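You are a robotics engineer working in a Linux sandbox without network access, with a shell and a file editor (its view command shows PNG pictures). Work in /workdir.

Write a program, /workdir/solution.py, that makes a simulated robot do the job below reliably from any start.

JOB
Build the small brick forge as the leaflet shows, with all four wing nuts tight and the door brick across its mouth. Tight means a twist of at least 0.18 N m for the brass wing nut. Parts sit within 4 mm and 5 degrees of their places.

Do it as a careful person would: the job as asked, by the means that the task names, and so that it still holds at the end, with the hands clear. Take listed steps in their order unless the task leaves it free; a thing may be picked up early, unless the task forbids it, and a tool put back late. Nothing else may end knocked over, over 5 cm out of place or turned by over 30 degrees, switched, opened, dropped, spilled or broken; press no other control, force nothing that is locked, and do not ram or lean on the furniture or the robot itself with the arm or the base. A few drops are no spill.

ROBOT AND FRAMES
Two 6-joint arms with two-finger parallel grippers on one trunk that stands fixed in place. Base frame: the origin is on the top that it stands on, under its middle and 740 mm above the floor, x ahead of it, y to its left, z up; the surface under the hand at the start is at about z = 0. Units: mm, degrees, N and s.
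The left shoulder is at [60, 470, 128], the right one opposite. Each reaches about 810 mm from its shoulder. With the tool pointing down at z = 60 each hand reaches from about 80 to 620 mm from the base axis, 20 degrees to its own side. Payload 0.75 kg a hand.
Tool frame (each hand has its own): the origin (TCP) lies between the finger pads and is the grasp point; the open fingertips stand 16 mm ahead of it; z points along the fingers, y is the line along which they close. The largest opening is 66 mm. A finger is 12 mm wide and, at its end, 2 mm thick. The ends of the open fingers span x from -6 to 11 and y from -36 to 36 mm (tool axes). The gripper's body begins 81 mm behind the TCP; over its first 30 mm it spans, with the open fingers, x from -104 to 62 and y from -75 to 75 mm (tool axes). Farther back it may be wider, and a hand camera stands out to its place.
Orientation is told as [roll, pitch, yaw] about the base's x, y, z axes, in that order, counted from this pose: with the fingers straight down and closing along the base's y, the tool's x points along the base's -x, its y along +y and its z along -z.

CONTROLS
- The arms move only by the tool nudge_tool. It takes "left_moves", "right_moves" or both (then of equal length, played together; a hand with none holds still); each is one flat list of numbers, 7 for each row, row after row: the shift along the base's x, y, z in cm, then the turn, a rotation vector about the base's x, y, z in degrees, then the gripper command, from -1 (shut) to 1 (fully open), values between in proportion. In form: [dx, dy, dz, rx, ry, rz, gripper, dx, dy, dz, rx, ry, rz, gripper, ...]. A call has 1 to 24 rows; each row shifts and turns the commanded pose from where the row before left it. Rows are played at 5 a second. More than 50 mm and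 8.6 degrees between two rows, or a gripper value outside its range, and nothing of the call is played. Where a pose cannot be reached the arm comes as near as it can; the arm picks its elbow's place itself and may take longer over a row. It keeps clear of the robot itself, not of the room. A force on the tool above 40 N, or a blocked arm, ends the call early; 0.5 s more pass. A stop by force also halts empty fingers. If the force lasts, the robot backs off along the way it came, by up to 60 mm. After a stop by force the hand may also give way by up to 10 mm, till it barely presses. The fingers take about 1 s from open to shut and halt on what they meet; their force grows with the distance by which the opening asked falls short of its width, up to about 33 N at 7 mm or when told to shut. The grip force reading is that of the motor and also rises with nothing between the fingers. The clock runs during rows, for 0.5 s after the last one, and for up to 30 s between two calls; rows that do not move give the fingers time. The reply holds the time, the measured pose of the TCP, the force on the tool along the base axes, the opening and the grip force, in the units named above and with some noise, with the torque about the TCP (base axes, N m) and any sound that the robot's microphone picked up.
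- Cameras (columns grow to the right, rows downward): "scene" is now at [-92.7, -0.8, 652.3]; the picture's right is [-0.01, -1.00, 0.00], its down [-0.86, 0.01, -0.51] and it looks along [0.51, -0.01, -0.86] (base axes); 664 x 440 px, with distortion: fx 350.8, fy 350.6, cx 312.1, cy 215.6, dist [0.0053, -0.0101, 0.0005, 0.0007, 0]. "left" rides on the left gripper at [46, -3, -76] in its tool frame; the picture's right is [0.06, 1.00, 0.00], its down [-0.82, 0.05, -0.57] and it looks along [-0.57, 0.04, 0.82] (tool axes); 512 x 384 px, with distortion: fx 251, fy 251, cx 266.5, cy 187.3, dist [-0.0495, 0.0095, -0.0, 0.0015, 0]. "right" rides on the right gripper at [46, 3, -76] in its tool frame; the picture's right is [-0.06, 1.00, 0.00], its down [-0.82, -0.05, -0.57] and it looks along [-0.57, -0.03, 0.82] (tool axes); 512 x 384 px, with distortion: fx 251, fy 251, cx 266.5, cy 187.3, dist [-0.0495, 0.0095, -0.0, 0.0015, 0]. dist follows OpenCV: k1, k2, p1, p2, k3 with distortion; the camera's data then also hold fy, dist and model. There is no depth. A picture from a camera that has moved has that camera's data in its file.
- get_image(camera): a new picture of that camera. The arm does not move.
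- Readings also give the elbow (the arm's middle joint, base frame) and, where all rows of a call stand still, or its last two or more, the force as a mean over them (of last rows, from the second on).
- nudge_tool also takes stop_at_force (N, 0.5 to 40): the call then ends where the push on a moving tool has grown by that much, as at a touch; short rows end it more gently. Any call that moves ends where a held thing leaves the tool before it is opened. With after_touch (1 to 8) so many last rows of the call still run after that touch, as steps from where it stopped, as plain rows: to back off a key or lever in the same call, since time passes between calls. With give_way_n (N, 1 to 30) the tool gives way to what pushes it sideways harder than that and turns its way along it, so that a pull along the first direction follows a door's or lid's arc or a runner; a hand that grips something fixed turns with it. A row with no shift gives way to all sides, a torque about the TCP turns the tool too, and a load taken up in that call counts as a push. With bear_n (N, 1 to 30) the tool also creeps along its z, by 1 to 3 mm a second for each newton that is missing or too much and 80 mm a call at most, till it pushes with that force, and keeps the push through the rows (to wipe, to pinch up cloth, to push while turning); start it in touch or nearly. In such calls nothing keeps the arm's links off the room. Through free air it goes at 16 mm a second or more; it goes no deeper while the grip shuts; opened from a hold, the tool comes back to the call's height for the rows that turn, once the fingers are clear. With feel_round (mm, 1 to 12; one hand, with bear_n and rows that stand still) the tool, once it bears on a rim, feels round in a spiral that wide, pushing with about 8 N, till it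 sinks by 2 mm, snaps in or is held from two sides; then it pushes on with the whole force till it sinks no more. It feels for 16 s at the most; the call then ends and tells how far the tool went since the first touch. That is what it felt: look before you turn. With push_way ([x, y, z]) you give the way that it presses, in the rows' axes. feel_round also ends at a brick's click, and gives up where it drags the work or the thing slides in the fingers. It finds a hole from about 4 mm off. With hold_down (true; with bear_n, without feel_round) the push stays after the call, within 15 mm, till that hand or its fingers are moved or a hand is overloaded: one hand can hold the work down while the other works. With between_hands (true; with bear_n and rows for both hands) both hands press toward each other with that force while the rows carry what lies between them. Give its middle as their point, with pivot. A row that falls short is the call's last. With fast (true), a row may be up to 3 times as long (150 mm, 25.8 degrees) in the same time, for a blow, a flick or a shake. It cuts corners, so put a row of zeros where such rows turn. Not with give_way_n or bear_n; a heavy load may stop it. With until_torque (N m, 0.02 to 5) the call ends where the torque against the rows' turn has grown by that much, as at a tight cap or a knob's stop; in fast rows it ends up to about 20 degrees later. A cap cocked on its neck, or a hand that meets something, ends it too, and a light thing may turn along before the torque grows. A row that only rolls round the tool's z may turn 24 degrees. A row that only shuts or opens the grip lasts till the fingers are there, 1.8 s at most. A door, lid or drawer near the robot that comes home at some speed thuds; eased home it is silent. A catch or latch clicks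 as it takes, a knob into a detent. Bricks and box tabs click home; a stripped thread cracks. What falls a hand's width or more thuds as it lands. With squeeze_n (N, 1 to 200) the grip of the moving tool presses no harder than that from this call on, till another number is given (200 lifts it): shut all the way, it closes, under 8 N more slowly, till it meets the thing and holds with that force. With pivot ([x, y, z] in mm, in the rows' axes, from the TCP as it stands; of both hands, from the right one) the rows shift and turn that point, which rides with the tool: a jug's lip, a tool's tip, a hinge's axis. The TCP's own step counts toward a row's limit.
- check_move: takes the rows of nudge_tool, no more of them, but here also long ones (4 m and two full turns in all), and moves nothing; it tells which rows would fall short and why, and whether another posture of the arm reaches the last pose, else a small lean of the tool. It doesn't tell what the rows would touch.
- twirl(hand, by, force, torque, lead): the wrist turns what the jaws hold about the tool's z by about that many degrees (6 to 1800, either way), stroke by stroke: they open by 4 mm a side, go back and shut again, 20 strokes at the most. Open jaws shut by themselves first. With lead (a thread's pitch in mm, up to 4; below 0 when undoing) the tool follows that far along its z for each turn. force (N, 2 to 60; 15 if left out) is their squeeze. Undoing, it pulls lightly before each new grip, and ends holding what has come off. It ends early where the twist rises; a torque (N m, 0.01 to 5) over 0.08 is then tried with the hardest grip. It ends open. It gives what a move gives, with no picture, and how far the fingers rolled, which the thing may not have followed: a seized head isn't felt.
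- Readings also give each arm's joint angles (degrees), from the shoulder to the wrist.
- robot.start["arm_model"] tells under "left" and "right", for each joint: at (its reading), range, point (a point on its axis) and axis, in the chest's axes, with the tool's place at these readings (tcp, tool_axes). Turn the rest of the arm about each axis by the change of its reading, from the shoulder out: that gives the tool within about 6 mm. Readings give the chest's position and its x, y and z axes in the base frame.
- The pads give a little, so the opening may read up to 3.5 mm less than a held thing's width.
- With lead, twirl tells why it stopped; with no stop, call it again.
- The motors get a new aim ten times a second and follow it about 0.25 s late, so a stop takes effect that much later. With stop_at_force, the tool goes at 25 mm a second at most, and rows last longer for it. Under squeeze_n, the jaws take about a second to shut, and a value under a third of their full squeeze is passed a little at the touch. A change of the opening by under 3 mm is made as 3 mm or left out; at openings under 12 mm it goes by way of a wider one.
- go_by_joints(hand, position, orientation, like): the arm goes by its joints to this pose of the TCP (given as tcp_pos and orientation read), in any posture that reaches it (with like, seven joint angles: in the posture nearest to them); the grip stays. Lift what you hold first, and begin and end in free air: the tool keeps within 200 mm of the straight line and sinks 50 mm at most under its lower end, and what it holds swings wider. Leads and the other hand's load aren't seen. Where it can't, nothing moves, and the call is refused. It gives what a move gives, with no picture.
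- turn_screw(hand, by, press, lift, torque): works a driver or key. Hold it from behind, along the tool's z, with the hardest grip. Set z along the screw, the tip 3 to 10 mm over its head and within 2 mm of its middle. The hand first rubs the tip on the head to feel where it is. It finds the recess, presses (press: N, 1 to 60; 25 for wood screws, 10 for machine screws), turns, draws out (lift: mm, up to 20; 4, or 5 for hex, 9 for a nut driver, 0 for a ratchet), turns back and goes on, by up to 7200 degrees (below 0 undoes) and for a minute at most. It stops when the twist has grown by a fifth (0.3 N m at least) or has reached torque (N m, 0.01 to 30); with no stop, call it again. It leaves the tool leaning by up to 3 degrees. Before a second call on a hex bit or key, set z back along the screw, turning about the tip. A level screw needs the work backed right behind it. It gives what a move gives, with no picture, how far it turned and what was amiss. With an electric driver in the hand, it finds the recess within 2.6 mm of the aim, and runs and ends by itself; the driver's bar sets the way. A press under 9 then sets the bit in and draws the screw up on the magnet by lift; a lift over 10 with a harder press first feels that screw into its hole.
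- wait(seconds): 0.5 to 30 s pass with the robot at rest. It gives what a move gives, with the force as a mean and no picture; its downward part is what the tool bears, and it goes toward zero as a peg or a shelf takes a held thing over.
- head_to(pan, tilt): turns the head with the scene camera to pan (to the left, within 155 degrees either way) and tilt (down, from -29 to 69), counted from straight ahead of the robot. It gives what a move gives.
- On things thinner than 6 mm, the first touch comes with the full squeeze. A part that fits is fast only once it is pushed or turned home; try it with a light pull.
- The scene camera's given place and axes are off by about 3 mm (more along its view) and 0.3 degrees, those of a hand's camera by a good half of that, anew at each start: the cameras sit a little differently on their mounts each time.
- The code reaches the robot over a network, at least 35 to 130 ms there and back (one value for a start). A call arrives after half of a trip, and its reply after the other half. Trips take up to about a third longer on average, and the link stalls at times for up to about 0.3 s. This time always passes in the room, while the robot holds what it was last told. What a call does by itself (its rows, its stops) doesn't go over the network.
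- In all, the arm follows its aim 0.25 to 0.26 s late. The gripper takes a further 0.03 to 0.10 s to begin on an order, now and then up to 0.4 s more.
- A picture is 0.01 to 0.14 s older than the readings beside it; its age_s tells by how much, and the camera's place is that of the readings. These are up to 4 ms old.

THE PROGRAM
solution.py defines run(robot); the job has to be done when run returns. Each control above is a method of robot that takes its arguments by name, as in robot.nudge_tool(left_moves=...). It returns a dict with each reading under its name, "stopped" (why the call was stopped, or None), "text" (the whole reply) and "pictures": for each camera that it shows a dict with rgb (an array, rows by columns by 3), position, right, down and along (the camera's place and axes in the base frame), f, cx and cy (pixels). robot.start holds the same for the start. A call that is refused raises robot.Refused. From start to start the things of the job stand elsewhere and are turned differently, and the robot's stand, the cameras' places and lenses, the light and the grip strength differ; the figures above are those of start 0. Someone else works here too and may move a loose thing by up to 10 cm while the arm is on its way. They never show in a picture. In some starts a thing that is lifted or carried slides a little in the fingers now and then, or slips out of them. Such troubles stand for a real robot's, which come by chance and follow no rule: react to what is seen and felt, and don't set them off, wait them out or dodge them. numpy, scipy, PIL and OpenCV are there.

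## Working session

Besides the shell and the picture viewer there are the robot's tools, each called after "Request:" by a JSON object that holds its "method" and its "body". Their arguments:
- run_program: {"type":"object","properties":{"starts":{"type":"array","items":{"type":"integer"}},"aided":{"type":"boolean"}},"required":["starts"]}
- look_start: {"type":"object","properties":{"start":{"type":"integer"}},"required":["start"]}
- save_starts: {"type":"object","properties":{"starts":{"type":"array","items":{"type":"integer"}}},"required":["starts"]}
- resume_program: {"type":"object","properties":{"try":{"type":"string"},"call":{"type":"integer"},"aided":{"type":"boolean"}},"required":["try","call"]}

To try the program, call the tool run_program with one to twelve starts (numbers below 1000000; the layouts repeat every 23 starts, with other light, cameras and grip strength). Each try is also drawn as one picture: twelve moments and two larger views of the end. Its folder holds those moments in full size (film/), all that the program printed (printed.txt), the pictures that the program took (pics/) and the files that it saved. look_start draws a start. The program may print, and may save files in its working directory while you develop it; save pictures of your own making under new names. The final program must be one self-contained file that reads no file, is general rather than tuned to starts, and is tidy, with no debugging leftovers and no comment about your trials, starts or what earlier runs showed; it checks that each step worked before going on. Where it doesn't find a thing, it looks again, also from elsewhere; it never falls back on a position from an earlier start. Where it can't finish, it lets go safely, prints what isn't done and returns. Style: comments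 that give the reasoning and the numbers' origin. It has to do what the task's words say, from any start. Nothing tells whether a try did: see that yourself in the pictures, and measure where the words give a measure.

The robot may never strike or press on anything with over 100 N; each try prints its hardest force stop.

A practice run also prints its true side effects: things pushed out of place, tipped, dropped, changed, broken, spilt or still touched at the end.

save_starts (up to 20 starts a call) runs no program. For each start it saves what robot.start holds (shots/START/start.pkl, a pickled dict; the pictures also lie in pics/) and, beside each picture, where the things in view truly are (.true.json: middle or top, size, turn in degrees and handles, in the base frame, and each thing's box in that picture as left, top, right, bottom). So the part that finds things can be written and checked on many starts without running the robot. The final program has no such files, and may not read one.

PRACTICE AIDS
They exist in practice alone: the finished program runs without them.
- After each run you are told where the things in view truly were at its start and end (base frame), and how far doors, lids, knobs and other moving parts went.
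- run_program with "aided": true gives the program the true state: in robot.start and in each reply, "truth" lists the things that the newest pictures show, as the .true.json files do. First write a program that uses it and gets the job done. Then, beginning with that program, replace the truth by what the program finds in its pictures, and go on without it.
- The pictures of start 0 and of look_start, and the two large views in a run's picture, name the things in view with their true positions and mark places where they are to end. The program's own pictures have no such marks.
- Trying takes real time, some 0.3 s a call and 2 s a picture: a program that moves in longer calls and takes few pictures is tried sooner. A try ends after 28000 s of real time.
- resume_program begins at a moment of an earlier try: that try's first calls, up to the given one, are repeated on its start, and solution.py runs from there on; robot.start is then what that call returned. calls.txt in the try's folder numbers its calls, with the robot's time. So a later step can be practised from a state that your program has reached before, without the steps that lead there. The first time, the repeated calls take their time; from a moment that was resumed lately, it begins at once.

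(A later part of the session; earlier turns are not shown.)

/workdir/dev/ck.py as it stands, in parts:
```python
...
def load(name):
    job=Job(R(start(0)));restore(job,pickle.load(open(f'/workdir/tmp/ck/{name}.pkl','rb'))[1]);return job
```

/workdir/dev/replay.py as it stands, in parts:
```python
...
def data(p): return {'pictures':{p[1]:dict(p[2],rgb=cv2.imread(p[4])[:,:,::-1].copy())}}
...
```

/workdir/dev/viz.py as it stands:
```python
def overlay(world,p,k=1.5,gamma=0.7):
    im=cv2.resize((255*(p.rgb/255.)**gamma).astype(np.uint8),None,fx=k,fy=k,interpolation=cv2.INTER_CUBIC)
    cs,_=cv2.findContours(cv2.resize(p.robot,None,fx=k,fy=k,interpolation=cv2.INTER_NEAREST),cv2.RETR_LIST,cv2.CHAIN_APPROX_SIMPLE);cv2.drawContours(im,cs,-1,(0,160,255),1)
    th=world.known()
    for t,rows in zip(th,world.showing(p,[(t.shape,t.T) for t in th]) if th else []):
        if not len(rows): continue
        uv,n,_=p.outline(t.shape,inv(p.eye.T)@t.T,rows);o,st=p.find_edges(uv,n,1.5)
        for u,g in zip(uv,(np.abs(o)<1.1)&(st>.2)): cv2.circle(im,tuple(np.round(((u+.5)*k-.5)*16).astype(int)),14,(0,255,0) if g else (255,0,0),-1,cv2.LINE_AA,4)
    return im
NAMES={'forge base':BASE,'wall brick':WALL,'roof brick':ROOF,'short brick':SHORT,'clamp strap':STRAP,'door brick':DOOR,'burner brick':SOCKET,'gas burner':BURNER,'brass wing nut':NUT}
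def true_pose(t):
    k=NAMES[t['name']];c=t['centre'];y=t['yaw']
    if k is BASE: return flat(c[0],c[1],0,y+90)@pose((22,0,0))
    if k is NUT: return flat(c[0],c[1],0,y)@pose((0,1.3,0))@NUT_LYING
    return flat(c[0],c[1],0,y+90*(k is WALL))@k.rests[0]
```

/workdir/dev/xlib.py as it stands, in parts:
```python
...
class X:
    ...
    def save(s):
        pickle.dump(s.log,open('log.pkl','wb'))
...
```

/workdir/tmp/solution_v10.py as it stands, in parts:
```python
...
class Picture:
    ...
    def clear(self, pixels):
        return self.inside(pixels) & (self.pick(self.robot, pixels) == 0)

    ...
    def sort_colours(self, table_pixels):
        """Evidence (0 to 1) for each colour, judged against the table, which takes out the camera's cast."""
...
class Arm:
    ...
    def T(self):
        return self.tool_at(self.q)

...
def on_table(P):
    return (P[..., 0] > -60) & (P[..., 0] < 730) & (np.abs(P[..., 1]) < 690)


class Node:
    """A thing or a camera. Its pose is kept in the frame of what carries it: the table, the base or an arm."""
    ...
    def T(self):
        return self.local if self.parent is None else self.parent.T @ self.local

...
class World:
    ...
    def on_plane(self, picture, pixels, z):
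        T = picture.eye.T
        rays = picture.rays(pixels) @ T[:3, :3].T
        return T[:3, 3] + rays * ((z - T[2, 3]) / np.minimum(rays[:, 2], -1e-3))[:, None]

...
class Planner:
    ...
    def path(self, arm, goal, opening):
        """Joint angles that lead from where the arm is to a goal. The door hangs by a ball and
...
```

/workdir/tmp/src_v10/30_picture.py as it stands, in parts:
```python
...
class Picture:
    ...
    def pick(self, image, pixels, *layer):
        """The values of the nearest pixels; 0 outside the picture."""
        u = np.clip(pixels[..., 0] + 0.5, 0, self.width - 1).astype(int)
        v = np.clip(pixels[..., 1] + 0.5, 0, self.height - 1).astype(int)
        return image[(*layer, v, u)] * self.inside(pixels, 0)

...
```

```bash
cd /workdir; python3 - <<'P'
from PIL import Image,ImageDraw
import json
names='916_scene 919_right 924_right 929_right 970_left 976_right 981_right 1116_right 1114_scene'.split()
M=Image.new('RGB',(512*3,384*3))
for i,n in enumerate(names):
    im=Image.open(f'runs/040_start215/pics/{n}.png').convert('RGB');im.thumbnail((512,384))
    c=json.load(open(f'runs/040_start215/pics/{n}.json'));print(n,c['position'],c['along'])
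    ImageDraw.Draw(im).text((4,4),n,fill='yellow');M.paste(im,(i%3*512,i//3*384))
M.save('tmp/a.png')
P
sed -n '/def candidates/,/def find_fallen/p' src/50_world.py; sed -n '/def spot_nuts/,$p' src/50_world.py
```

```text
916_scene [-87.9, 0.1, 657.7] [0.5743, 0.0009, -0.8186]
919_right [503.0, -607.7, 131.0] [0.4175, -0.6179, -0.6663]
924_right [478.6, -579.0, 136.0] [0.4275, -0.6133, -0.6642]
929_right [509.7, -614.9, 135.7] [0.4102, -0.6247, -0.6644]
970_left [579.8, 702.4, 131.8] [0.8815, -0.1864, -0.4339]
976_right [494.5, -598.6, 129.0] [0.42, -0.6157, -0.6667]
981_right [421.3, -573.2, 137.3] [0.4077, -0.6314, -0.6596]
1116_right [484.2, -588.4, 132.6] [0.4334, -0.6131, -0.6605]
1114_scene [-87.9, 0.1, 657.7] [0.5743, 0.0009, -0.8186]
    def candidates(self, picture, kind, rest, colour, core, free, near, radius):
        """Places where a thing of this kind may lie in this way, going by one of its colours, each with its merit."""
        v, u = np.nonzero((picture.colours[colour] > 0.6) & free)
        if len(u) < 3:
            return []
        middle = move(rest, core.mean(0))
        spots = self.on_plane(picture, np.c_[u, v][self.random.integers(0, len(u), min(30000, 30 * len(u)))], middle[2])
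        spots = spots[(norm(spots[:, :2] - near[:2], axis=1) < radius) & on_table(spots)][:10000]
        twists = np.c_[spots - middle, np.zeros((len(spots), 2)), self.random.uniform(-math.pi, math.pi, len(spots))]
        if not len(spots):
            return []
        if kind is LEAFLET:  # it faces the robot
            twists[:, 5] /= 12
        twists[:, :2] += self.random.normal(size=(len(spots), 2)) * (0.3 * kind.shape.radius if kind is NUT else 1)
        poses = twisted_many(pose(middle), twists) @ pose(-middle) @ rest
        into = inv(picture.eye.T)
        poses = poses[np.argsort(-self.tint(picture, kind, into @ poses, True))[:2500]]
        # A sample of the edge points is enough, though of a round body's only few show at a time.
        rows = np.sort(self.random.permutation(len(kind.shape.points))[:450 if kind is BURNER else 110])
        size = kind.shape.radius * picture.f[0] / np.median(norm(spots - picture.eye.T[:3, 3], axis=1))
        poses = poses[np.argsort(-self.score(picture, kind, poses, rows, 6 if size > 60 else 3))]
        found = []
        while len(poses) and len(found) < 2 * kind.count + 3:
            T, centre = poses[0], move(poses[0], kind.shape.middle)
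            apart = np.abs(move(poses[0], kind.shape.corners[:6]) - move_many(poses, kind.shape.corners[:6])).max((1, 2))
            elsewhere = norm(poses[:, :3, 3] - T[:3, 3], axis=1) > 20
            poses = poses[(apart > 0.5 * kind.shape.radius) & (elsewhere | (kind in (BASE, NUT)))]
            wide = spread(2 + 0.06 * kind.shape.radius, 12 if kind is NUT else 5) * np.array([1, 1, 0, 0, 0, 1])
            facing = np.flatnonzero(kind.shape.facing(move(inv(T), picture.eye.T[:3, 3])))
            twist = self.search([(picture, kind, T, facing)], centre, wide, 0.12 * size, 240)
            T = twisted(pose(centre), twist) @ pose(-centre) @ T
            found.append((self.merit(picture, kind, T, free), kind, T))
        return found

    def merit(self, picture, kind, T, free, alone=True):
        """About 0.9 for a thing that is there and in full view, and under 0.5 for a chance fit."""
        rows = self.showing(picture, [(kind.shape, T)])[0]
        seen = inv(picture.eye.T) @ T
        bare = picture.pick(free, picture.project(move(seen, kind.core))).mean()
        if len(rows) < 12 or bare < 0.45 or not on_table(T[:3, 3]):
            return 0.0
        pixels, normals, _ = picture.outline(kind.shape, seen, rows)
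        edges = (self.support(picture, kind.shape, T, rows) + (picture.edge_support(pixels, normals, 1.5) > 0.25).mean()) / 2
        return edges + 0.4 * (self.tint(picture, kind, seen, alone) - 1) + 0.3 * (bare - 1)

    def detect(self, picture, kinds, near=(300, 0), radius=800, usual=True, least=0.6):
        """Looks for the missing things of these kinds within a radius of a place, and returns those found."""
        free = (self.covered(picture) | picture.robot) == 0
        # A mark sits high up, where it may show in front of things that stand farther back.
        options = [option for kind in kinds if len(self.known(kind)) < kind.count for rest in kind.rests[:1 if usual else None]
                   for clue in [(kind.colour, kind.core, free), *((*mark, picture.robot == 0) for mark in kind.marks)]
                   for option in self.candidates(picture, kind, rest, *clue, np.array(near), radius)]
        found = []
        for merit, kind, T in sorted(options, key=lambda option: -option[0]):
            missing = [t for t in self.things if t.kind is kind and t.local is None]
            taken = any(t.shape.distance(move(inv(t.T) @ T, kind.core)).min() < -0.5 for t in self.known())
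            if merit > least and missing and not taken:
                self.set_down(missing[0], T, 3, 4)
                found.append(missing[0])
                if kind is STRAP and T[2, 3] > 10:
                    self.rack = self.rack[-1:] + [T]
        for thing in found:
            if thing.kind not in (LEAFLET, HOLDER):
                self.fit(picture, [thing])
        return found

    def dropped(self, kind, was, count):
        """Many poses, level and tilted, in which a part may have come to lie on or against the forge after a fall from was."""
        middle, tops = self.base.T[:2, 3], np.zeros((400, 400), np.float32)  # the forge's heights, on a grid of 2 mm
        for thing in self.forge():
            # Rods, nuts and the burner are too slender to carry anything.
            for solid in thing.shape.solids[:{BASE: 3, NUT: 0, BURNER: 0}.get(thing.kind)]:
                corners = move(thing.T, solid.corners)
                outline = cv2.convexHull(np.round((corners[:, :2] - middle) / 2 + 200).astype(np.int32))
                tops = np.maximum(tops, cv2.fillConvexPoly(0 * tops, outline, corners[:, 2].max()))
        twists = self.random.normal(size=(count, 6)) * np.r_[30, 30, 0, np.array([22, 9, 25]) * DEG]
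        twists[::3, 3:5] = 0
        twists[::4, [0, 1, 5]] *= 0.25  # some have dropped straight down, and others have bounced away
        twists[1::2, [0, 1, 5]] *= 2.5
        rest = kind.rests[self.random.integers(2)]
        poses = flat(*was[:2, 3], 0, yaw_of(was)) @ twisted_many(np.eye(4), twists) @ pose(-move(rest, kind.shape.middle)) @ rest
        skin = move_many(poses, kind.shape.skin[::max(1, len(kind.shape.skin) // 60)])
        cells = np.clip(np.round((skin[..., :2] - middle) / 2 + 200).astype(int), 0, 399)
        poses[:, 2, 3] += (tops[cells[..., 1], cells[..., 0]] - skin[..., 2]).max(1)
        # Some have caught on the rods, at any height.
        poses[::5, 2, 3] += self.random.random(len(poses[::5])) * np.maximum(0, ROD_TOP + 20 - poses[::5, 2, 3])
        return poses

    def freeze(self, picture):
        """Readies a picture for find_fallen: it keeps its camera's present pose, and the edges of known things count less."""
        picture.eye, known = Node(local=picture.eye.T), [(t.shape, t.T) for t in self.known()]
        fresh = np.ones(picture.robot.shape, np.float32)
        for (shape, T), rows in zip(known, self.showing(picture, known)):
            for pixel in picture.outline(shape, inv(picture.eye.T) @ T, rows)[0]:
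                cv2.circle(fresh, np.round(pixel).astype(int), 2, 0.3, -1)
        picture.edge_maps(1.5)
        picture.maps = {"sharp": [edges * fresh for edges in picture.maps["sharp"]]}
        return picture

    def find_fallen(self, pictures, thing, was):
    def spot_nuts(self, picture):
        """From afar a wing nut is just a speck of brass; how it lies is left to a closer look."""
        brass = (picture.colours["brass"] > 0.7) & ((self.covered(picture) | picture.robot) == 0)
        _, labels = cv2.connectedComponents(cv2.dilate(brass.astype(np.uint8), np.ones((3, 3))))
        specks = [np.argwhere((labels == i) & brass)[:, ::-1] for i in range(1, labels.max() + 1)]
        for pixels in sorted(specks, key=lambda s: -len(s)):
            spot = self.on_plane(picture, pixels.mean(0, keepdims=True), 6)[0]
            area = len(pixels) * (norm(spot - picture.eye.T[:3, 3]) / picture.f[0]) ** 2  # 150 to 400 mm2 for a whole nut
            missing = [t for t in self.things if t.kind is NUT and t.local is None]
            if (missing and 50 < area < 1200 and on_table(spot)
                    and all(norm(t.T[:2, 3] - spot[:2]) > 25 for t in self.known(NUT))):
                self.set_down(missing[0], flat(*spot[:2], 0, 0), 5, 5)
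                missing[0].sketchy = True
```

View /workdir/tmp/a.png

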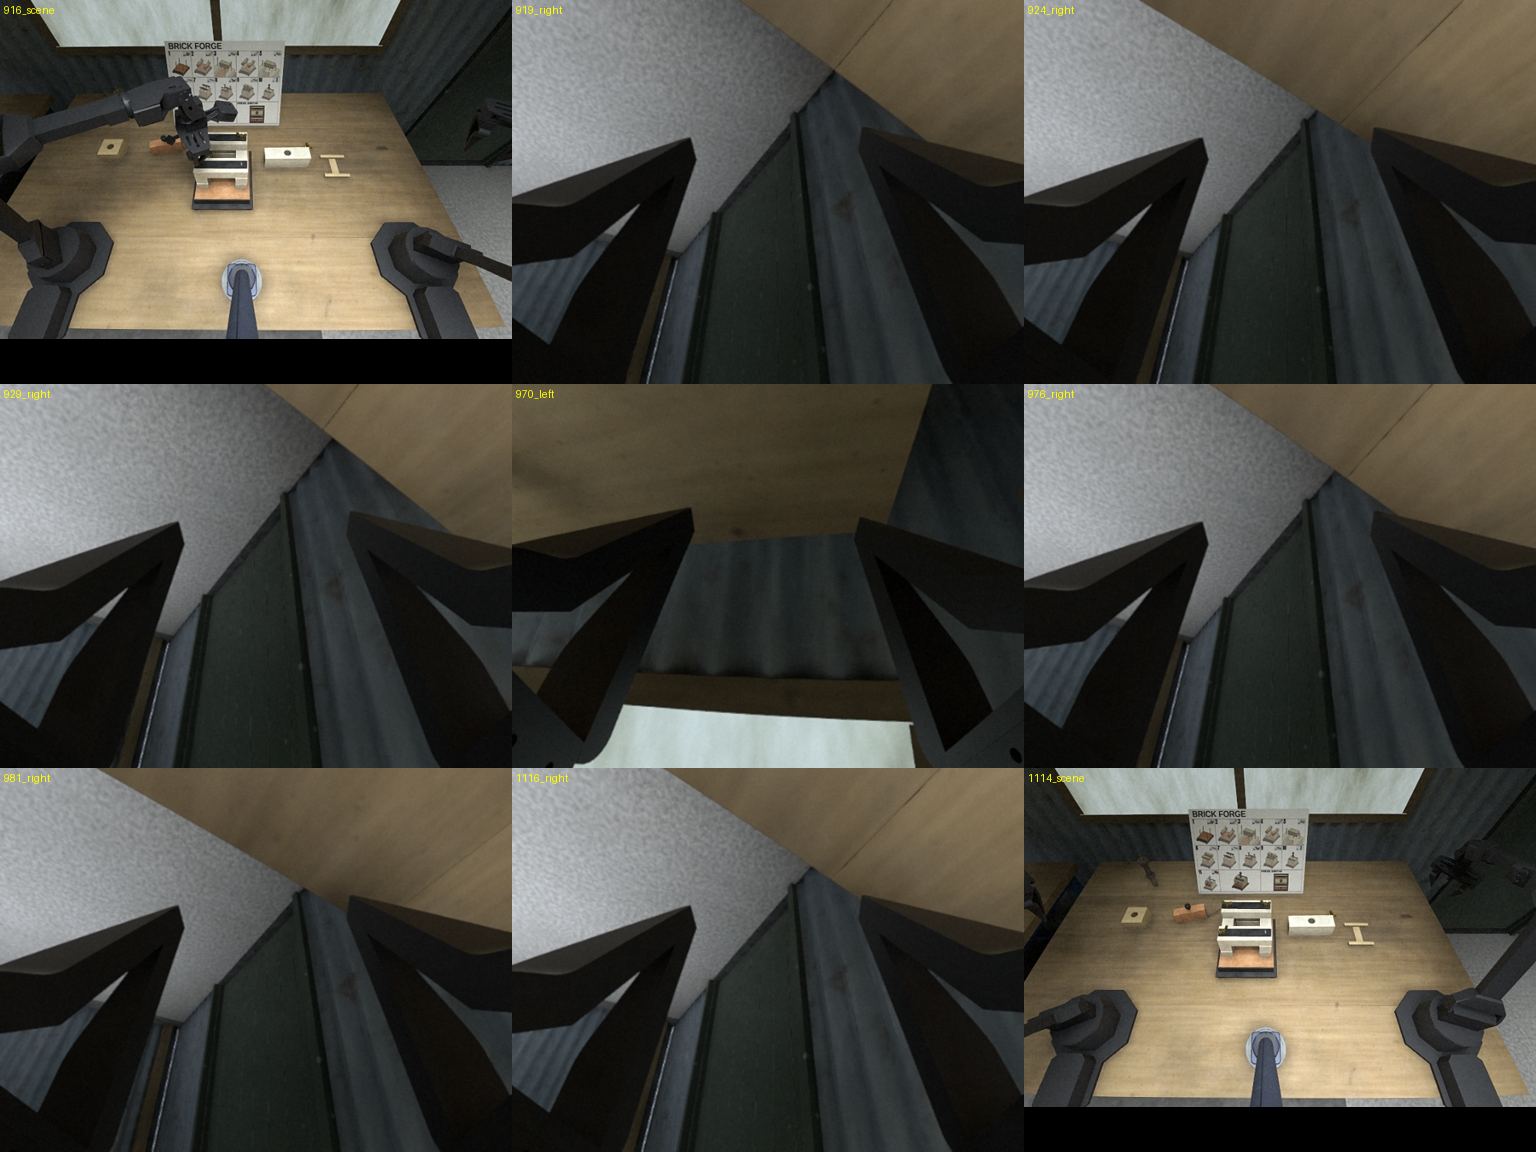

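```bash
cd /workdir; cat src/30_picture.py; grep -n "def on_table" -A6 src/*.py; grep -n "def covered" -A22 src/50_world.py; grep -n "def look" -A32 src/50_world.py
```

```text
# ---------------------------------------------------------------------------
# Pictures: the lens model, and finding the edges of known shapes.
# ---------------------------------------------------------------------------


class Picture:
    def __init__(self, data):
        self.rgb = np.asarray(data["rgb"])
        self.height, self.width = self.rgb.shape[:2]
        self.f = np.array([data["f"], data.get("fy", data["f"])], float)
        self.centre = np.array([data["cx"], data["cy"]], float)
        self.dist = np.asarray(data.get("dist", np.zeros(5)), float)
        u, _, v = np.linalg.svd(np.array([data["right"], data["down"], data["along"]], float).T)
        self.told = pose(data["position"], u @ v)
        # Edges are sought in the root of the brightness and in two colour differences, which are
        # weighted up: a shaded brick is as dark as the table, but greyer.
        root = np.sqrt(self.rgb.astype(np.float32) + 6)
        mix = np.array([[1 / 3, 1 / 3, 1 / 3], [0.8, 0, -0.8], [-0.6, 1.2, -0.6]], np.float32)
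        self.tones = cv2.GaussianBlur(root @ mix.T, (0, 0), 0.6)
        self.maps = {}
        self.colours = {}
        self.robot = np.zeros((self.height, self.width), np.uint8)  # 1 where the robot is in the way

    def project(self, Q):
        """The pixels of points given in the camera's frame."""
        k1, k2, p1, p2, k3 = self.dist
        depth = np.maximum(Q[..., 2], 1.0)
        x, y = np.clip(Q[..., 0] / depth, -2, 2), np.clip(Q[..., 1] / depth, -2, 2)
        r2 = x * x + y * y
        gain = 1 + r2 * (k1 + r2 * (k2 + r2 * k3))
        u = x * gain + 2 * p1 * x * y + p2 * (r2 + 2 * x * x)
        v = y * gain + p1 * (r2 + 2 * y * y) + 2 * p2 * x * y
        return np.stack([u, v], -1) * self.f + self.centre

    def slopes(self, Q):
        """How the pixels of these points change with them: N x 2 x 3."""
        here = self.project(Q)
        return np.stack([(self.project(Q + 0.05 * e) - here) / 0.05 for e in np.eye(3)], -1)

    def rays(self, pixels):
        K = np.array([[self.f[0], 0, self.centre[0]], [0, self.f[1], self.centre[1]], [0, 0, 1]])
        flat_points = cv2.undistortPoints(np.asarray(pixels, float).reshape(-1, 1, 2), K, self.dist)[:, 0]
        return np.c_[flat_points, np.ones(len(flat_points))]

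    def inside(self, pixels, border=3):
        return ((pixels >= border) & (pixels <= np.array([self.width, self.height]) - 1 - border)).all(-1)

    def sample(self, image, pixels):
        pixels = pixels.astype(np.float32)
        return cv2.remap(image, pixels[..., 0], pixels[..., 1], cv2.INTER_LINEAR, borderMode=cv2.BORDER_REPLICATE)

    def pick(self, image, pixels, *layer):
        """The values of the nearest pixels; 0 outside the picture."""
        u = np.clip(pixels[..., 0] + 0.5, 0, self.width - 1).astype(int)
        v = np.clip(pixels[..., 1] + 0.5, 0, self.height - 1).astype(int)
        return image[(*layer, v, u)] * self.inside(pixels, 0)

    def clear(self, pixels):
        return self.inside(pixels) & (self.pick(self.robot, pixels) == 0)

    def paint(self, mask, Q, rim=0, value=1):
        """Marks the outline of a convex body, given by its corners in the camera's frame."""
        if Q[:, 2].max() > 20:
            hull = cv2.convexHull(np.round(self.project(Q)).astype(np.int32))
            cv2.fillConvexPoly(mask, hull, value)
            cv2.polylines(mask, [hull], True, value, 2 * rim + 1)

    def sort_colours(self, table_pixels):
        """Evidence (0 to 1) for each colour, judged against the table, which takes out the camera's cast."""
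        logs = np.log(cv2.GaussianBlur(self.rgb.astype(np.float32), (0, 0), 0.8) + 8)
        red, green, blue = logs.transpose(2, 0, 1)
        tints = np.dstack([red - blue, green - (red + blue) / 2, green])
        table = np.stack([self.pick(tints[..., i], table_pixels) for i in range(3)], 1)
        if len(table) > 20:
            tints -= np.median(table[table[:, 0] >= np.percentile(table[:, 0], 75) - 0.15], 0)
        else:
            tints -= [0.46, 0.07, 4.65]  # the table under ordinary light
        warm, yellow, light = tints.transpose(2, 0, 1)
        # Against the table, bricks and steel are 0.2 to 0.4 less warm, the red bricks 0.2 warmer
        # and 0.03 less yellow, brass 0.1 to 0.3 yellower; the table itself scatters by 0.04 and 0.01.
        grey = np.clip((-warm - 0.08) / 0.1, 0, 1)
        brass = np.clip((yellow - 0.045) / 0.05, 0, 1)
        reddish = np.clip((warm - 3 * yellow - 0.1) / 0.12, 0, 1) * (1 - brass) * (warm > 0)
        glint = np.clip((light - 0.4) / 0.2, 0, 1) * (cv2.dilate(brass, np.ones((7, 7))) > 0.9)
        self.colours = {"grey": grey, "red": reddish, "brass": np.maximum(brass, glint),
                        "dark": grey * np.clip((0.5 - light) / 0.4, 0, 1),
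                        "wood": np.clip((yellow - 0.005) / 0.02, 0, 1) * (1 - brass) * np.clip((light + 0.3) / 0.3, 0, 1)}

    def find_edges(self, pixels, normals, reach):
        """For each point the offset along its normal to the likeliest edge, and that edge's strength."""
        steps = np.arange(-math.ceil(reach) - 1.5, math.ceil(reach) + 2, 0.5)
        line = pixels[:, None] + steps[None, :, None] * normals[:, None]
        sideways = normals[:, None, ::-1] * [1, -1]
        profile = sum(self.sample(self.tones, line + s * sideways) for s in (-1, 0, 1)) / 3
        slope = norm(profile[:, 2:] - profile[:, :-2], axis=2)
        left, middle, right = slope[:, :-2], slope[:, 1:-1], slope[:, 2:]
        steps = steps[2:-2]
        peak = (middle >= left) & (middle > right)
        merit = peak * np.minimum(middle, 1.0) * np.exp(-0.5 * (steps / (0.7 * reach)) ** 2)
        rows, best = np.arange(len(pixels)), merit.argmax(1)
        a, b, c = left[rows, best], middle[rows, best], right[rows, best]
        fine = np.clip(0.25 * (c - a) / np.maximum(2 * b - a - c, 1e-6), -0.25, 0.25)
        return steps[best] + fine, b * peak[rows, best]

    def edge_maps(self, blur):
        """Eight maps, one for each direction, of how near a pixel is to an edge across that direction."""
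        if "sharp" not in self.maps:
            gx, gy = (cv2.Sobel(self.tones, cv2.CV_32F, *d) / 8 for d in ((1, 0), (0, 1)))
            xx, yy, xy = (gx * gx).sum(2), (gy * gy).sum(2), (gx * gy).sum(2)
            strength = np.clip((np.sqrt(xx + yy) - 0.12) / 0.45, 0, 1)
            double = np.arctan2(2 * xy, xx - yy)
            self.maps["sharp"] = [strength * np.maximum(np.cos(double - k * math.pi / 4), 0) ** 2 for k in range(8)]
        if blur not in self.maps:
            size = 2 * round(0.7 * blur) + 1
            disc = cv2.getStructuringElement(cv2.MORPH_ELLIPSE, (size, size))
            self.maps[blur] = np.array([cv2.GaussianBlur(cv2.dilate(m.astype(np.float32), disc), (0, 0), 0.6 * blur)
                                        for m in self.maps["sharp"]])
        return self.maps[blur]

    def edge_support(self, pixels, normals, blur):
        """Edge evidence (0 to 1) at pixels (... x N x 2) for edges with these normals."""
        way = np.round(np.arctan2(normals[..., 1], normals[..., 0]) / (math.pi / 8)).astype(int) % 8
        return self.pick(self.edge_maps(blur), pixels, way)

    def outline(self, shape, poses, rows):
        """Pixels and normals of a shape's edge points, for one pose in the camera's frame or many."""
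        R = np.swapaxes(poses[..., :3, :3], -1, -2)
        Q, D = shape.points[rows] @ R + poses[..., None, :3, 3], shape.tangents[rows] @ R
        along = unit(D[..., :2] * Q[..., 2:] - Q[..., :2] * D[..., 2:])
        return self.project(Q), along[..., ::-1] * [1, -1], Q
src/50_world.py:15:def on_table(P):
src/50_world.py-16-    return (P[..., 0] > -60) & (P[..., 0] < 730) & (np.abs(P[..., 1]) < 690)
src/50_world.py-17-
src/50_world.py-18-
src/50_world.py-19-class Node:
src/50_world.py-20-    """A thing or a camera. Its pose is kept in the frame of what carries it: the table, the base or an arm."""
src/50_world.py-21-
152:    def covered(self, picture):
153-        """A mask of the pixels that known things account for."""
154-        mask, into = np.zeros_like(picture.robot), inv(picture.eye.T)
155-        for shape, T in [(FIXTURES, np.eye(4))] + [(t.shape, t.T) for t in self.known()]:
156-            for solid in shape.solids:
157-                Q = move(into @ T, solid.corners)
158-                if Q[:, 2].min() > 5:
159-                    picture.paint(mask, Q, 1)
160-        return mask
161-
162-    def showing(self, picture, placed):
163-        """For each (shape, pose), the edge points that the picture should show, thinned to about 3 px apart."""
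164-        camera, found = picture.eye.T, []
165-        for shape, T in placed:
166-            rows = np.flatnonzero(shape.facing(move(inv(T), camera[:3, 3])))
167-            Q = move(inv(camera) @ T, shape.points[rows])
168-            pixels = picture.project(Q)
169-            good = picture.clear(pixels) & (Q[:, 2] > 20)
170-            _, firsts = np.unique(pixels[good] // 3 @ [1, 1000], return_index=True)
171-            found.append(rows[good][np.sort(firsts)])
172-        points = np.vstack([move(T, shape.points[rows]) for (shape, T), rows in zip(placed, found)])
173-        hidden = np.zeros(len(points), bool)
174-        sight = unit(points - camera[:3, 3])
289:    def look(self, camera):
290-        """Takes a picture and learns from all known things in it. The picture keeps their supports."""
291-        picture = self.take(camera)
292-        here = picture.eye.T[:3, 3]
293-        # The edges of a thing under 14 px in radius blur into one another; paper and wood are not measured exactly.
294-        things = [t for t in self.known() if t.kind not in (LEAFLET, HOLDER) and not t.sketchy
295-                  and t.shape.radius * picture.f[0] / norm(t.T[:3, 3] - here) > 14]
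296-        unsure = [t for t in things if t.unsure]
297-        picture.supports = self.fit(picture, [t for t in things if not t.unsure])
298-        for thing in sorted(unsure, key=lambda t: -t.shape.radius):
299-            picture.supports.update(self.fit(picture, [thing]))
300-        for thing, support in picture.supports.items():
301-            if support > 0.45:
302-                thing.doubts = 0
303-            elif support < 0.3 and self.in_view(picture, thing) > 0.5:
304-                thing.doubts += 1
305-        return picture
306-
307-    def in_view(self, picture, thing):
308-        """The share of a thing that is neither hidden nor outside the picture."""
309-        camera, points = picture.eye.T, move(thing.T, thing.kind.core)
310-        seen = picture.clear(picture.project(move(inv(camera), points)))
311-        for other in self.known():
312-            for solid in other.shape.solids if other is not thing else ():
313-                seen &= ~solid.hides(move(inv(other.T), camera[:3, 3]), move(inv(other.T), points), 1)
314-        return seen.mean()
315-
316-    def forge(self):
317-        """The base and all that has been built onto it."""
318-        return [thing for thing in self.known() if thing is self.base or thing.built_in]
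319-
320-    def forge_supports(self, supports):
321-        """Those of some supports that tell where the forge is. A nut is too small for that."""
```

```bash
cd /workdir; sed -n 1,152p src/50_world.py; grep -n "def take" -A28 src/50_world.py; grep -n "def recall" -A14 src/50_world.py
```

```text
# ---------------------------------------------------------------------------
# What is where. One Kalman filter holds the poses of all things together with the errors of the
# cameras and arms, so every picture of a known thing also calibrates the arm that took it.
# ---------------------------------------------------------------------------

# The head's post, which leans back, and the feet of the two arms: an eight-sided plate, a column and a box.
FIXTURES = Shape([cone(6, 0, (0, 20), (55, 55), 20), shifted(cone(5, 0, (10, 560), (30, 30)), turn(Y, -13), 20)]
                 + [solid for y in (470, -470) for solid in (
                     shifted(cone(0, 0, (0, 8), (108, 108), sides=8), flat(60, y, 0, 22.5), 20),
                     cone(60, y, (8, 150), (80, 75), 20), box((-160, 0), (y - 60, y + 60), (0, 90), 20))])
ARM_DRIFT, HEAD_DRIFT = spread(0.5, 0.1), spread(0.5, 0.05)
ON_TABLE = np.array([1, 1, 0.03, 0.03, 0.03, 1])  # a thing that lies on something is unsure only along it


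def on_table(P):
    return (P[..., 0] > -60) & (P[..., 0] < 730) & (np.abs(P[..., 1]) < 690)


class Node:
    """A thing or a camera. Its pose is kept in the frame of what carries it: the table, the base or an arm."""

    def __init__(self, kind=None, local=None, parent=None):
        self.kind, self.local, self.parent = kind, local, parent
        self.shape = kind and kind.shape
        self.at = None
        self.unsure = False  # has to be searched for before its edges can be followed
        self.doubts = 0  # pictures in a row that should have shown it and did not
        self.sketchy = False  # only its place is known, not how it lies
        self.built_in = False
        self.stiff = self.tight = False  # a nut that resists turning, and one that has taken the full twist
        self.failures = 0  # tries to put it in its place that came to nothing
        self.last_seen = None

    @property
    def T(self):
        return self.local if self.parent is None else self.parent.T @ self.local

    def slopes(self, size):
        """How the pose, as a twist about the origin, changes with the world's state."""
        J = np.zeros((6, size)) if self.parent is None else self.parent.slopes(size)
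        J[:, self.at] = lever(self.T[:3, 3], np.eye(3) if self.parent is None else self.parent.T[:3, :3])
        return J

    def correct(self, step):
        if self.local is not None:
            self.local = twisted(self.local, step)


class World:
    def __init__(self, robot):
        self.robot = robot
        self.random = np.random.default_rng(0)
        self.arms = [Arm(robot, side) for side in ("left", "right")]
        self.head = Node(local=np.eye(4))
        self.eyes = {"scene": Node(local=np.eye(4), parent=self.head)}
        self.eyes.update({arm.side: Node(parent=arm) for arm in self.arms})
        self.last_view = {}
        self.things = [Node(kind) for kind in KINDS for _ in range(kind.count)]
        self.base = self.things[0]
        self.rack = []  # where straps were seen on their rack, which stays behind
        self.nodes = [*self.arms, self.head, *self.eyes.values(), *self.things]
        self.size = 0
        for node in self.nodes:
            node.at = slice(self.size, self.size + getattr(node, "ERRORS", 6))
            self.size = node.at.stop
        self.P = np.zeros((self.size, self.size))
        self.reset(self.eyes["scene"], spread((3, 3, 4), 0.3))
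        for arm in self.arms:
            joints = np.diag(np.square([1.5, 0.8, 0.8, 3.0, 1.5, 2.5]))
            self.reset(arm, block_diag(joints, spread(3, (0.35, 0.35, 0)), ARM_DRIFT))
            picture = Picture(robot.start["pictures"][arm.side])
            told = inv(arm.told) @ picture.told
            mount, fit = find_mount(picture, told, arm.width, self.random)
            self.eyes[arm.side].local = mount if fit > 0.5 else told
            self.reset(self.eyes[arm.side], spread(0.4 if fit > 0.5 else 2, 0.18))

    def reset(self, node, covariance):
        self.P[node.at], self.P[:, node.at] = 0, 0
        self.P[node.at, node.at] = covariance

    def set(self, thing, T, covariance, parent=None):
        """Starts a thing afresh at a pose, which is unsure by a covariance in its parent's axes."""
        thing.parent, thing.local = parent, T if parent is None else inv(parent.T) @ T
        thing.unsure, thing.sketchy, thing.doubts = True, False, 0
        self.reset(thing, covariance)

    def set_down(self, thing, T, mm, degrees, parent=None):
        self.set(thing, T, spread(mm, degrees) * ON_TABLE ** 2, parent)

    def loosen(self, thing, covariance):
        """Allows for a thing having moved a little."""
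        self.P[thing.at, thing.at] += covariance
        thing.unsure = True

    def lose(self, thing):
        if thing.local is not None:
            thing.last_seen = thing.T if thing.parent is None else None
        thing.local, thing.parent, thing.built_in = None, None, False

    def known(self, kind=None):
        return [t for t in self.things if t.local is not None and kind in (None, t.kind)]

    def correct(self, step):
        for node in self.nodes:
            node.correct(step[node.at])

    def take(self, camera):
        """A new picture, with the robot masked out and the colours sorted."""
        picture = Picture(self.robot.get_image(camera=camera)["pictures"][camera])
        picture.eye = eye = self.eyes[camera]
        far, angle = gap(self.last_view.get(camera, np.eye(4)), picture.told)
        self.last_view[camera] = picture.told
        if camera == "scene":
            self.recall(picture)
        else:
            # What the arm's model leaves unexplained holds for about a hand's length of travel.
            arm, kept = eye.parent, math.exp(-(far + 3 * angle) / 200)
            arm.drift = arm.drift * kept
            at = slice(arm.at.stop - 6, arm.at.stop)
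            self.P[at] *= kept
            self.P[:, at] *= kept
            self.P[at, at] += (1 - kept ** 2) * ARM_DRIFT
        into = inv(eye.T)
        for arm in self.arms:
            if arm is eye.parent:
                for cloud in finger_outlines(arm.width):
                    picture.paint(picture.robot, move(inv(eye.local), cloud), 4)
                if arm.load and arm.load.kind is NUT:  # its wing tips show in front of the fingers
                    picture.paint(picture.robot, move(into @ arm.load.T, NUT.shape.corners), 7, 0)
                continue
            hull = 44 * unit(np.array(list(itertools.product((1, 0, -1), repeat=3))))
            bodies = [ball + hull for ball in arm.balls(arm.q)] + [move(arm.T, s.corners) for s in gripper(OPEN).solids]
            for corners in bodies:
                if move(into, corners)[:, 2].min() > 20:
                    picture.paint(picture.robot, move(into, corners), 3)
        grid = np.mgrid[4:picture.width:12, 4:picture.height:12].reshape(2, -1).T.astype(float)
        table = self.on_plane(picture, grid, 0)
        bare = on_table(table) & picture.clear(grid)
        picture.sort_colours(grid[bare & (picture.pick(self.covered(picture), grid) == 0)])
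        return picture

    def recall(self, picture):
        """Puts the head where it was for one of its pictures."""
        self.head.local = picture.told
        self.reset(self.head, HEAD_DRIFT)

    def on_plane(self, picture, pixels, z):
        T = picture.eye.T
        rays = picture.rays(pixels) @ T[:3, :3].T
        return T[:3, 3] + rays * ((z - T[2, 3]) / np.minimum(rays[:, 2], -1e-3))[:, None]

    def covered(self, picture):
107:    def take(self, camera):
108-        """A new picture, with the robot masked out and the colours sorted."""
109-        picture = Picture(self.robot.get_image(camera=camera)["pictures"][camera])
110-        picture.eye = eye = self.eyes[camera]
111-        far, angle = gap(self.last_view.get(camera, np.eye(4)), picture.told)
112-        self.last_view[camera] = picture.told
113-        if camera == "scene":
114-            self.recall(picture)
115-        else:
116-            # What the arm's model leaves unexplained holds for about a hand's length of travel.
117-            arm, kept = eye.parent, math.exp(-(far + 3 * angle) / 200)
118-            arm.drift = arm.drift * kept
119-            at = slice(arm.at.stop - 6, arm.at.stop)
120-            self.P[at] *= kept
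121-            self.P[:, at] *= kept
122-            self.P[at, at] += (1 - kept ** 2) * ARM_DRIFT
123-        into = inv(eye.T)
124-        for arm in self.arms:
125-            if arm is eye.parent:
126-                for cloud in finger_outlines(arm.width):
127-                    picture.paint(picture.robot, move(inv(eye.local), cloud), 4)
128-                if arm.load and arm.load.kind is NUT:  # its wing tips show in front of the fingers
129-                    picture.paint(picture.robot, move(into @ arm.load.T, NUT.shape.corners), 7, 0)
130-                continue
131-            hull = 44 * unit(np.array(list(itertools.product((1, 0, -1), repeat=3))))
132-            bodies = [ball + hull for ball in arm.balls(arm.q)] + [move(arm.T, s.corners) for s in gripper(OPEN).solids]
133-            for corners in bodies:
134-                if move(into, corners)[:, 2].min() > 20:
135-                    picture.paint(picture.robot, move(into, corners), 3)
142:    def recall(self, picture):
143-        """Puts the head where it was for one of its pictures."""
144-        self.head.local = picture.told
145-        self.reset(self.head, HEAD_DRIFT)
146-
147-    def on_plane(self, picture, pixels, z):
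148-        T = picture.eye.T
149-        rays = picture.rays(pixels) @ T[:3, :3].T
150-        return T[:3, 3] + rays * ((z - T[2, 3]) / np.minimum(rays[:, 2], -1e-3))[:, None]
151-
152-    def covered(self, picture):
153-        """A mask of the pixels that known things account for."""
154-        mask, into = np.zeros_like(picture.robot), inv(picture.eye.T)
155-        for shape, T in [(FIXTURES, np.eye(4))] + [(t.shape, t.T) for t in self.known()]:
156-            for solid in shape.solids:
```

```bash
cd /workdir; cat > dev/t_spk.py <<'P'
import sys,json,glob,numpy as np,cv2
from PIL import Image
sys.path.insert(0,'/workdir');import importlib.util
sp=importlib.util.spec_from_file_location('S','/workdir/tmp/solution_v10.py');S=importlib.util.module_from_spec(sp);sp.loader.exec_module(S)
def load(f):
    d=json.load(open(f[:-3]+'json'));d['rgb']=np.array(Image.open(f).convert('RGB'))
    p=S.Picture(d);p.eye=S.Node(local=p.told)
    grid=np.mgrid[4:p.width:12,4:p.height:12].reshape(2,-1).T.astype(float)
    t=S.World.on_plane(None,p,grid,0);p.sort_colours(grid[S.on_table(t)&p.clear(grid)]);return p
def specks(p):
    brass=p.colours['brass']>0.7
    _,labels=cv2.connectedComponents(cv2.dilate(brass.astype(np.uint8),np.ones((3,3))))
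    out=[]
    for i in range(1,labels.max()+1):
        px=np.argwhere((labels==i)&brass)[:,::-1];spot=S.World.on_plane(None,p,px.mean(0,keepdims=True),6)[0]
        area=len(px)*(S.norm(spot-p.eye.T[:3,3])/p.f[0])**2
        if 50<area<1200 and S.on_table(spot): out.append((spot,area,px))
    return out
if __name__=='__main__':
    for f in sys.argv[1:]:
        p=load(f);print(f[-14:],[(s[:2].round().tolist(),round(a)) for s,a,_ in specks(p)])
    im=p.rgb.copy();im[p.colours['brass']>0.7]=(255,0,255)
    Image.fromarray(np.vstack([p.rgb[80:260],im[80:260]])).resize((1660,900),Image.NEAREST).save('/workdir/tmp/a.png')
P
cd runs/040_start215/pics; python3 /workdir/dev/t_spk.py 005_scene.png 756_scene.png 916_scene.png 922_scene.png 927_scene.png 967_scene.png 1109_scene.png 1114_scene.png
```

```text
005_scene.png [([465.0, -247.0], 317), ([519.0, -366.0], 632), ([303.0, -436.0], 868), ([32.0, -232.0], 720)]
756_scene.png [([549.0, -676.0], 559), ([516.0, 150.0], 409), ([515.0, -10.0], 83), ([469.0, -250.0], 149), ([434.0, -690.0], 55), ([305.0, -438.0], 380)]
916_scene.png [([515.0, -1.0], 259), ([509.0, -680.0], 102), ([465.0, -247.0], 176)]
922_scene.png [([534.0, -661.0], 176), ([515.0, 147.0], 266), ([515.0, 1.0], 277), ([465.0, -249.0], 186), ([384.0, 150.0], 290)]
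927_scene.png [([533.0, -655.0], 218), ([516.0, 151.0], 257), ([516.0, 1.0], 222), ([496.0, -660.0], 155), ([467.0, -248.0], 177), ([384.0, 151.0], 228)]
967_scene.png [([514.0, 149.0], 285), ([515.0, 0.0], 259), ([522.0, -647.0], 57), ([498.0, -681.0], 58), ([465.0, -247.0], 186), ([383.0, 151.0], 259)]
1109_scene.png [([550.0, -676.0], 347), ([516.0, 148.0], 238), ([515.0, -1.0], 250), ([464.0, -249.0], 213), ([383.0, 152.0], 259)]
1114_scene.png [([558.0, -684.0], 322), ([515.0, 150.0], 285), ([516.0, 2.0], 250), ([498.0, -687.0], 58), ([465.0, -250.0], 149), ([384.0, 149.0], 236)]
```

View /workdir/tmp/a.png

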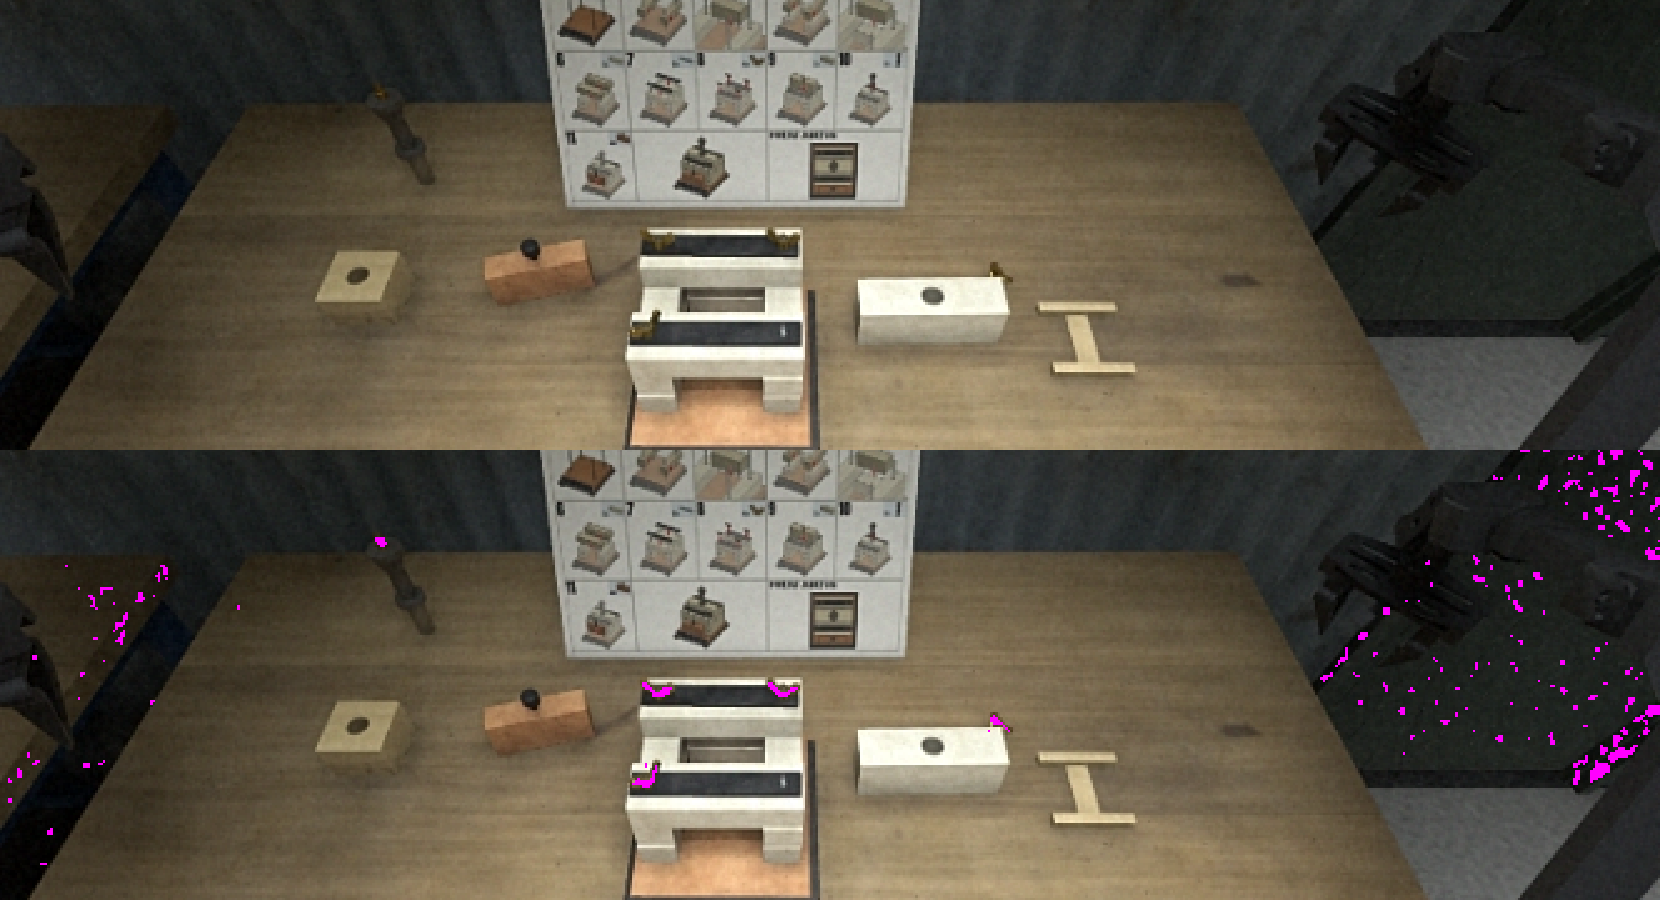

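```bash
cd /workdir; cat > dev/t_spk2.py <<'P'
import sys,glob,pickle,numpy as np
sys.path.insert(0,'/workdir/dev')
from t_spk import *
import json
real,false=[],[]
for run in sorted(glob.glob('/workdir/runs/03[78]_*')):
    f=open(run+'/pics.pkl','rb');n=0
    while True:
        try: c,cam,data,truth,_=pickle.load(f)
        except EOFError: break
        n+=1
        if n==1 and not real: print(type(data), data.keys() if hasattr(data,'keys') else '')
        break
    break
P
python3 dev/t_spk2.py; grep -n "pics.pkl" -B3 -A12 dev/harness.py | head -60; ls shots | wc -l; ls shots/0 shots/0/pics
```

```text
<class 'dict'> dict_keys(['position', 'right', 'down', 'along', 'f', 'cx', 'cy', 'fy', 'dist', 'model', 'age_s'])
18-            extra = [l for l in r['text'].split('\n') if not l.startswith(('left_', 'right_', 'chest', 'head pan', 'time_s', 'taken')) and 'allow a turn' not in l and l.strip()]
19-            if extra or r['stopped']: say('  !!', name, r['stopped'], str(extra)[:400], [(r[k + '_contact_force'], r[k + '_joint angles'][3]) for k in ('left', 'right')] if 'limit' in str(r['stopped']) else '')
20-            if name == 'get_image':
21:                with open('pics.pkl', 'ab') as g: pickle.dump((Dev.calls, k['camera'], {a: b for a, b in r['pictures'][k['camera']].items() if a != 'rgb'}, r.get('truth'), snapshot(Dev.job) if os.path.exists('/workdir/dev/SNAP') else None), g)
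22-            return r
23-        return f
24-def brief(a):
25-    if isinstance(a, Arm): return a.side
26-    if isinstance(a, Node): return f'{a.kind.name}@{a.T[:3,3].round(1)}/{yaw_of(a.T):.0f}' if a.local is not None else a.kind.name
27-    if isinstance(a, Kind): return a.name
28-    if isinstance(a, Stop): return f'Stop({a.arm.side} {brief(a.tool)} o{a.opening:.0f} d{a.drop})'
29-    if isinstance(a, Goal): return f'Goal({brief(a.T)} {a.final})'
30-    if isinstance(a, np.ndarray) and a.shape == (4, 4): return f'<{a[:3,3].round(1)} y{yaw_of(a):.0f} t{tilt_of(a):.0f}>'
31-    if isinstance(a, Picture) or callable(a): return '.'
32-    if isinstance(a, (list, tuple)): return '[' + ','.join(brief(x) for x in a[:6]) + ']'
33-    return str(a)[:70]
26
shots/0:
pics
start.pkl

shots/0/pics:
000_left.json
000_left.png
000_left.true.json
000_right.json
000_right.png
000_right.true.json
000_scene.json
000_scene.png
000_scene.true.json
```

```bash
cd /workdir; cat > dev/t_spk2.py <<'P'
import sys,glob,pickle,numpy as np
sys.path.insert(0,'/workdir/dev')
from t_spk import *
rows=[]
for run in sorted(glob.glob('/workdir/runs/0[34][09]_*')):
    if not run.split('/')[-1][:3] in ('039','040'): continue
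    fs=sorted(glob.glob(run+'/pics/*_scene.png'),key=lambda f:int(f.split('/')[-1].split('_')[0]))
    if '215' in run: fs=fs[1:4]+fs[-40::3]
    else: fs=fs[1:4]+fs[6:20:4]
    for f in fs:
        p=load(f)
        for s,a,px in specks(p):
            g=p.pick(p.colours['grey'],px.astype(float))
            rows.append((int(run[-3:]),*s[:2],a,g.mean(),(g<0.5).mean()))
R=np.array(rows);np.save('/workdir/tmp/spk.npy',R)
edge=(np.abs(R[:,2])>645)|(R[:,1]>700)
for name,m in (('inner',~edge),('edge',edge)):
    print(name,m.sum(),np.histogram(R[m,4],np.linspace(0,1,11))[0])
np.set_printoptions(suppress=True,linewidth=150)
print(R[~edge&(R[:,4]>0.4)].round(2)[:60]);print(R[edge&(R[:,4]<0.6)].round(2)[:60])
P
time python3 dev/t_spk2.py
```

```text
inner 752 [707  18  15   3   6   1   1   0   0   1]
edge 46 [18  0  0  0  0  0  0  0  2 26]
[[ 219.    480.59 -129.74  413.37    0.44    0.56]
 [ 220.     -3.25 -194.33   73.29    0.94    0.06]
 [ 224.    511.35 -334.54  148.58    0.44    0.56]
 [ 224.    510.4  -333.47  115.32    0.5     0.5 ]
 [ 224.    510.84 -331.79  131.71    0.44    0.56]
 [ 228.    443.06 -366.95  620.15    0.46    0.54]
 [ 228.    444.39 -366.99  234.37    0.63    0.36]
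 [ 228.    445.05 -367.42  264.4     0.43    0.58]
 [ 228.    445.39 -365.35  247.01    0.45    0.55]]
[[ 225.    297.85 -648.17  271.87    0.      1.  ]
 [ 225.    297.24 -649.05  584.81    0.      1.  ]
 [ 225.    297.35 -649.    574.73    0.      1.  ]
 [ 225.    297.27 -649.03  584.81    0.      1.  ]
 [ 225.    297.45 -648.96  534.35    0.      1.  ]
 [ 225.    296.91 -648.71  554.1     0.      1.  ]
 [ 208.    420.27 -651.78  285.05    0.      1.  ]
 [ 208.    417.36 -647.4   646.29    0.      1.  ]
 [ 208.    417.62 -646.5   614.51    0.      1.  ]
 [ 208.    417.77 -647.32  656.9     0.      1.  ]
 [ 208.    417.41 -646.39  655.96    0.      1.  ]
 [ 211.    728.51  364.18  337.75    0.      1.  ]
 [ 211.    729.47  360.56  140.13    0.      1.  ]
 [ 211.    729.45  359.87  116.73    0.      1.  ]
 [ 211.    729.45  359.56  128.38    0.      1.  ]
 [ 211.    729.06  359.74  139.99    0.      1.  ]
 [ 211.    729.45  359.87  116.73    0.      1.  ]
 [ 215.    728.16  622.79   51.98    0.      1.  ]]
real	0m11.212s
user	0m10.999s
sys	0m0.263s
```

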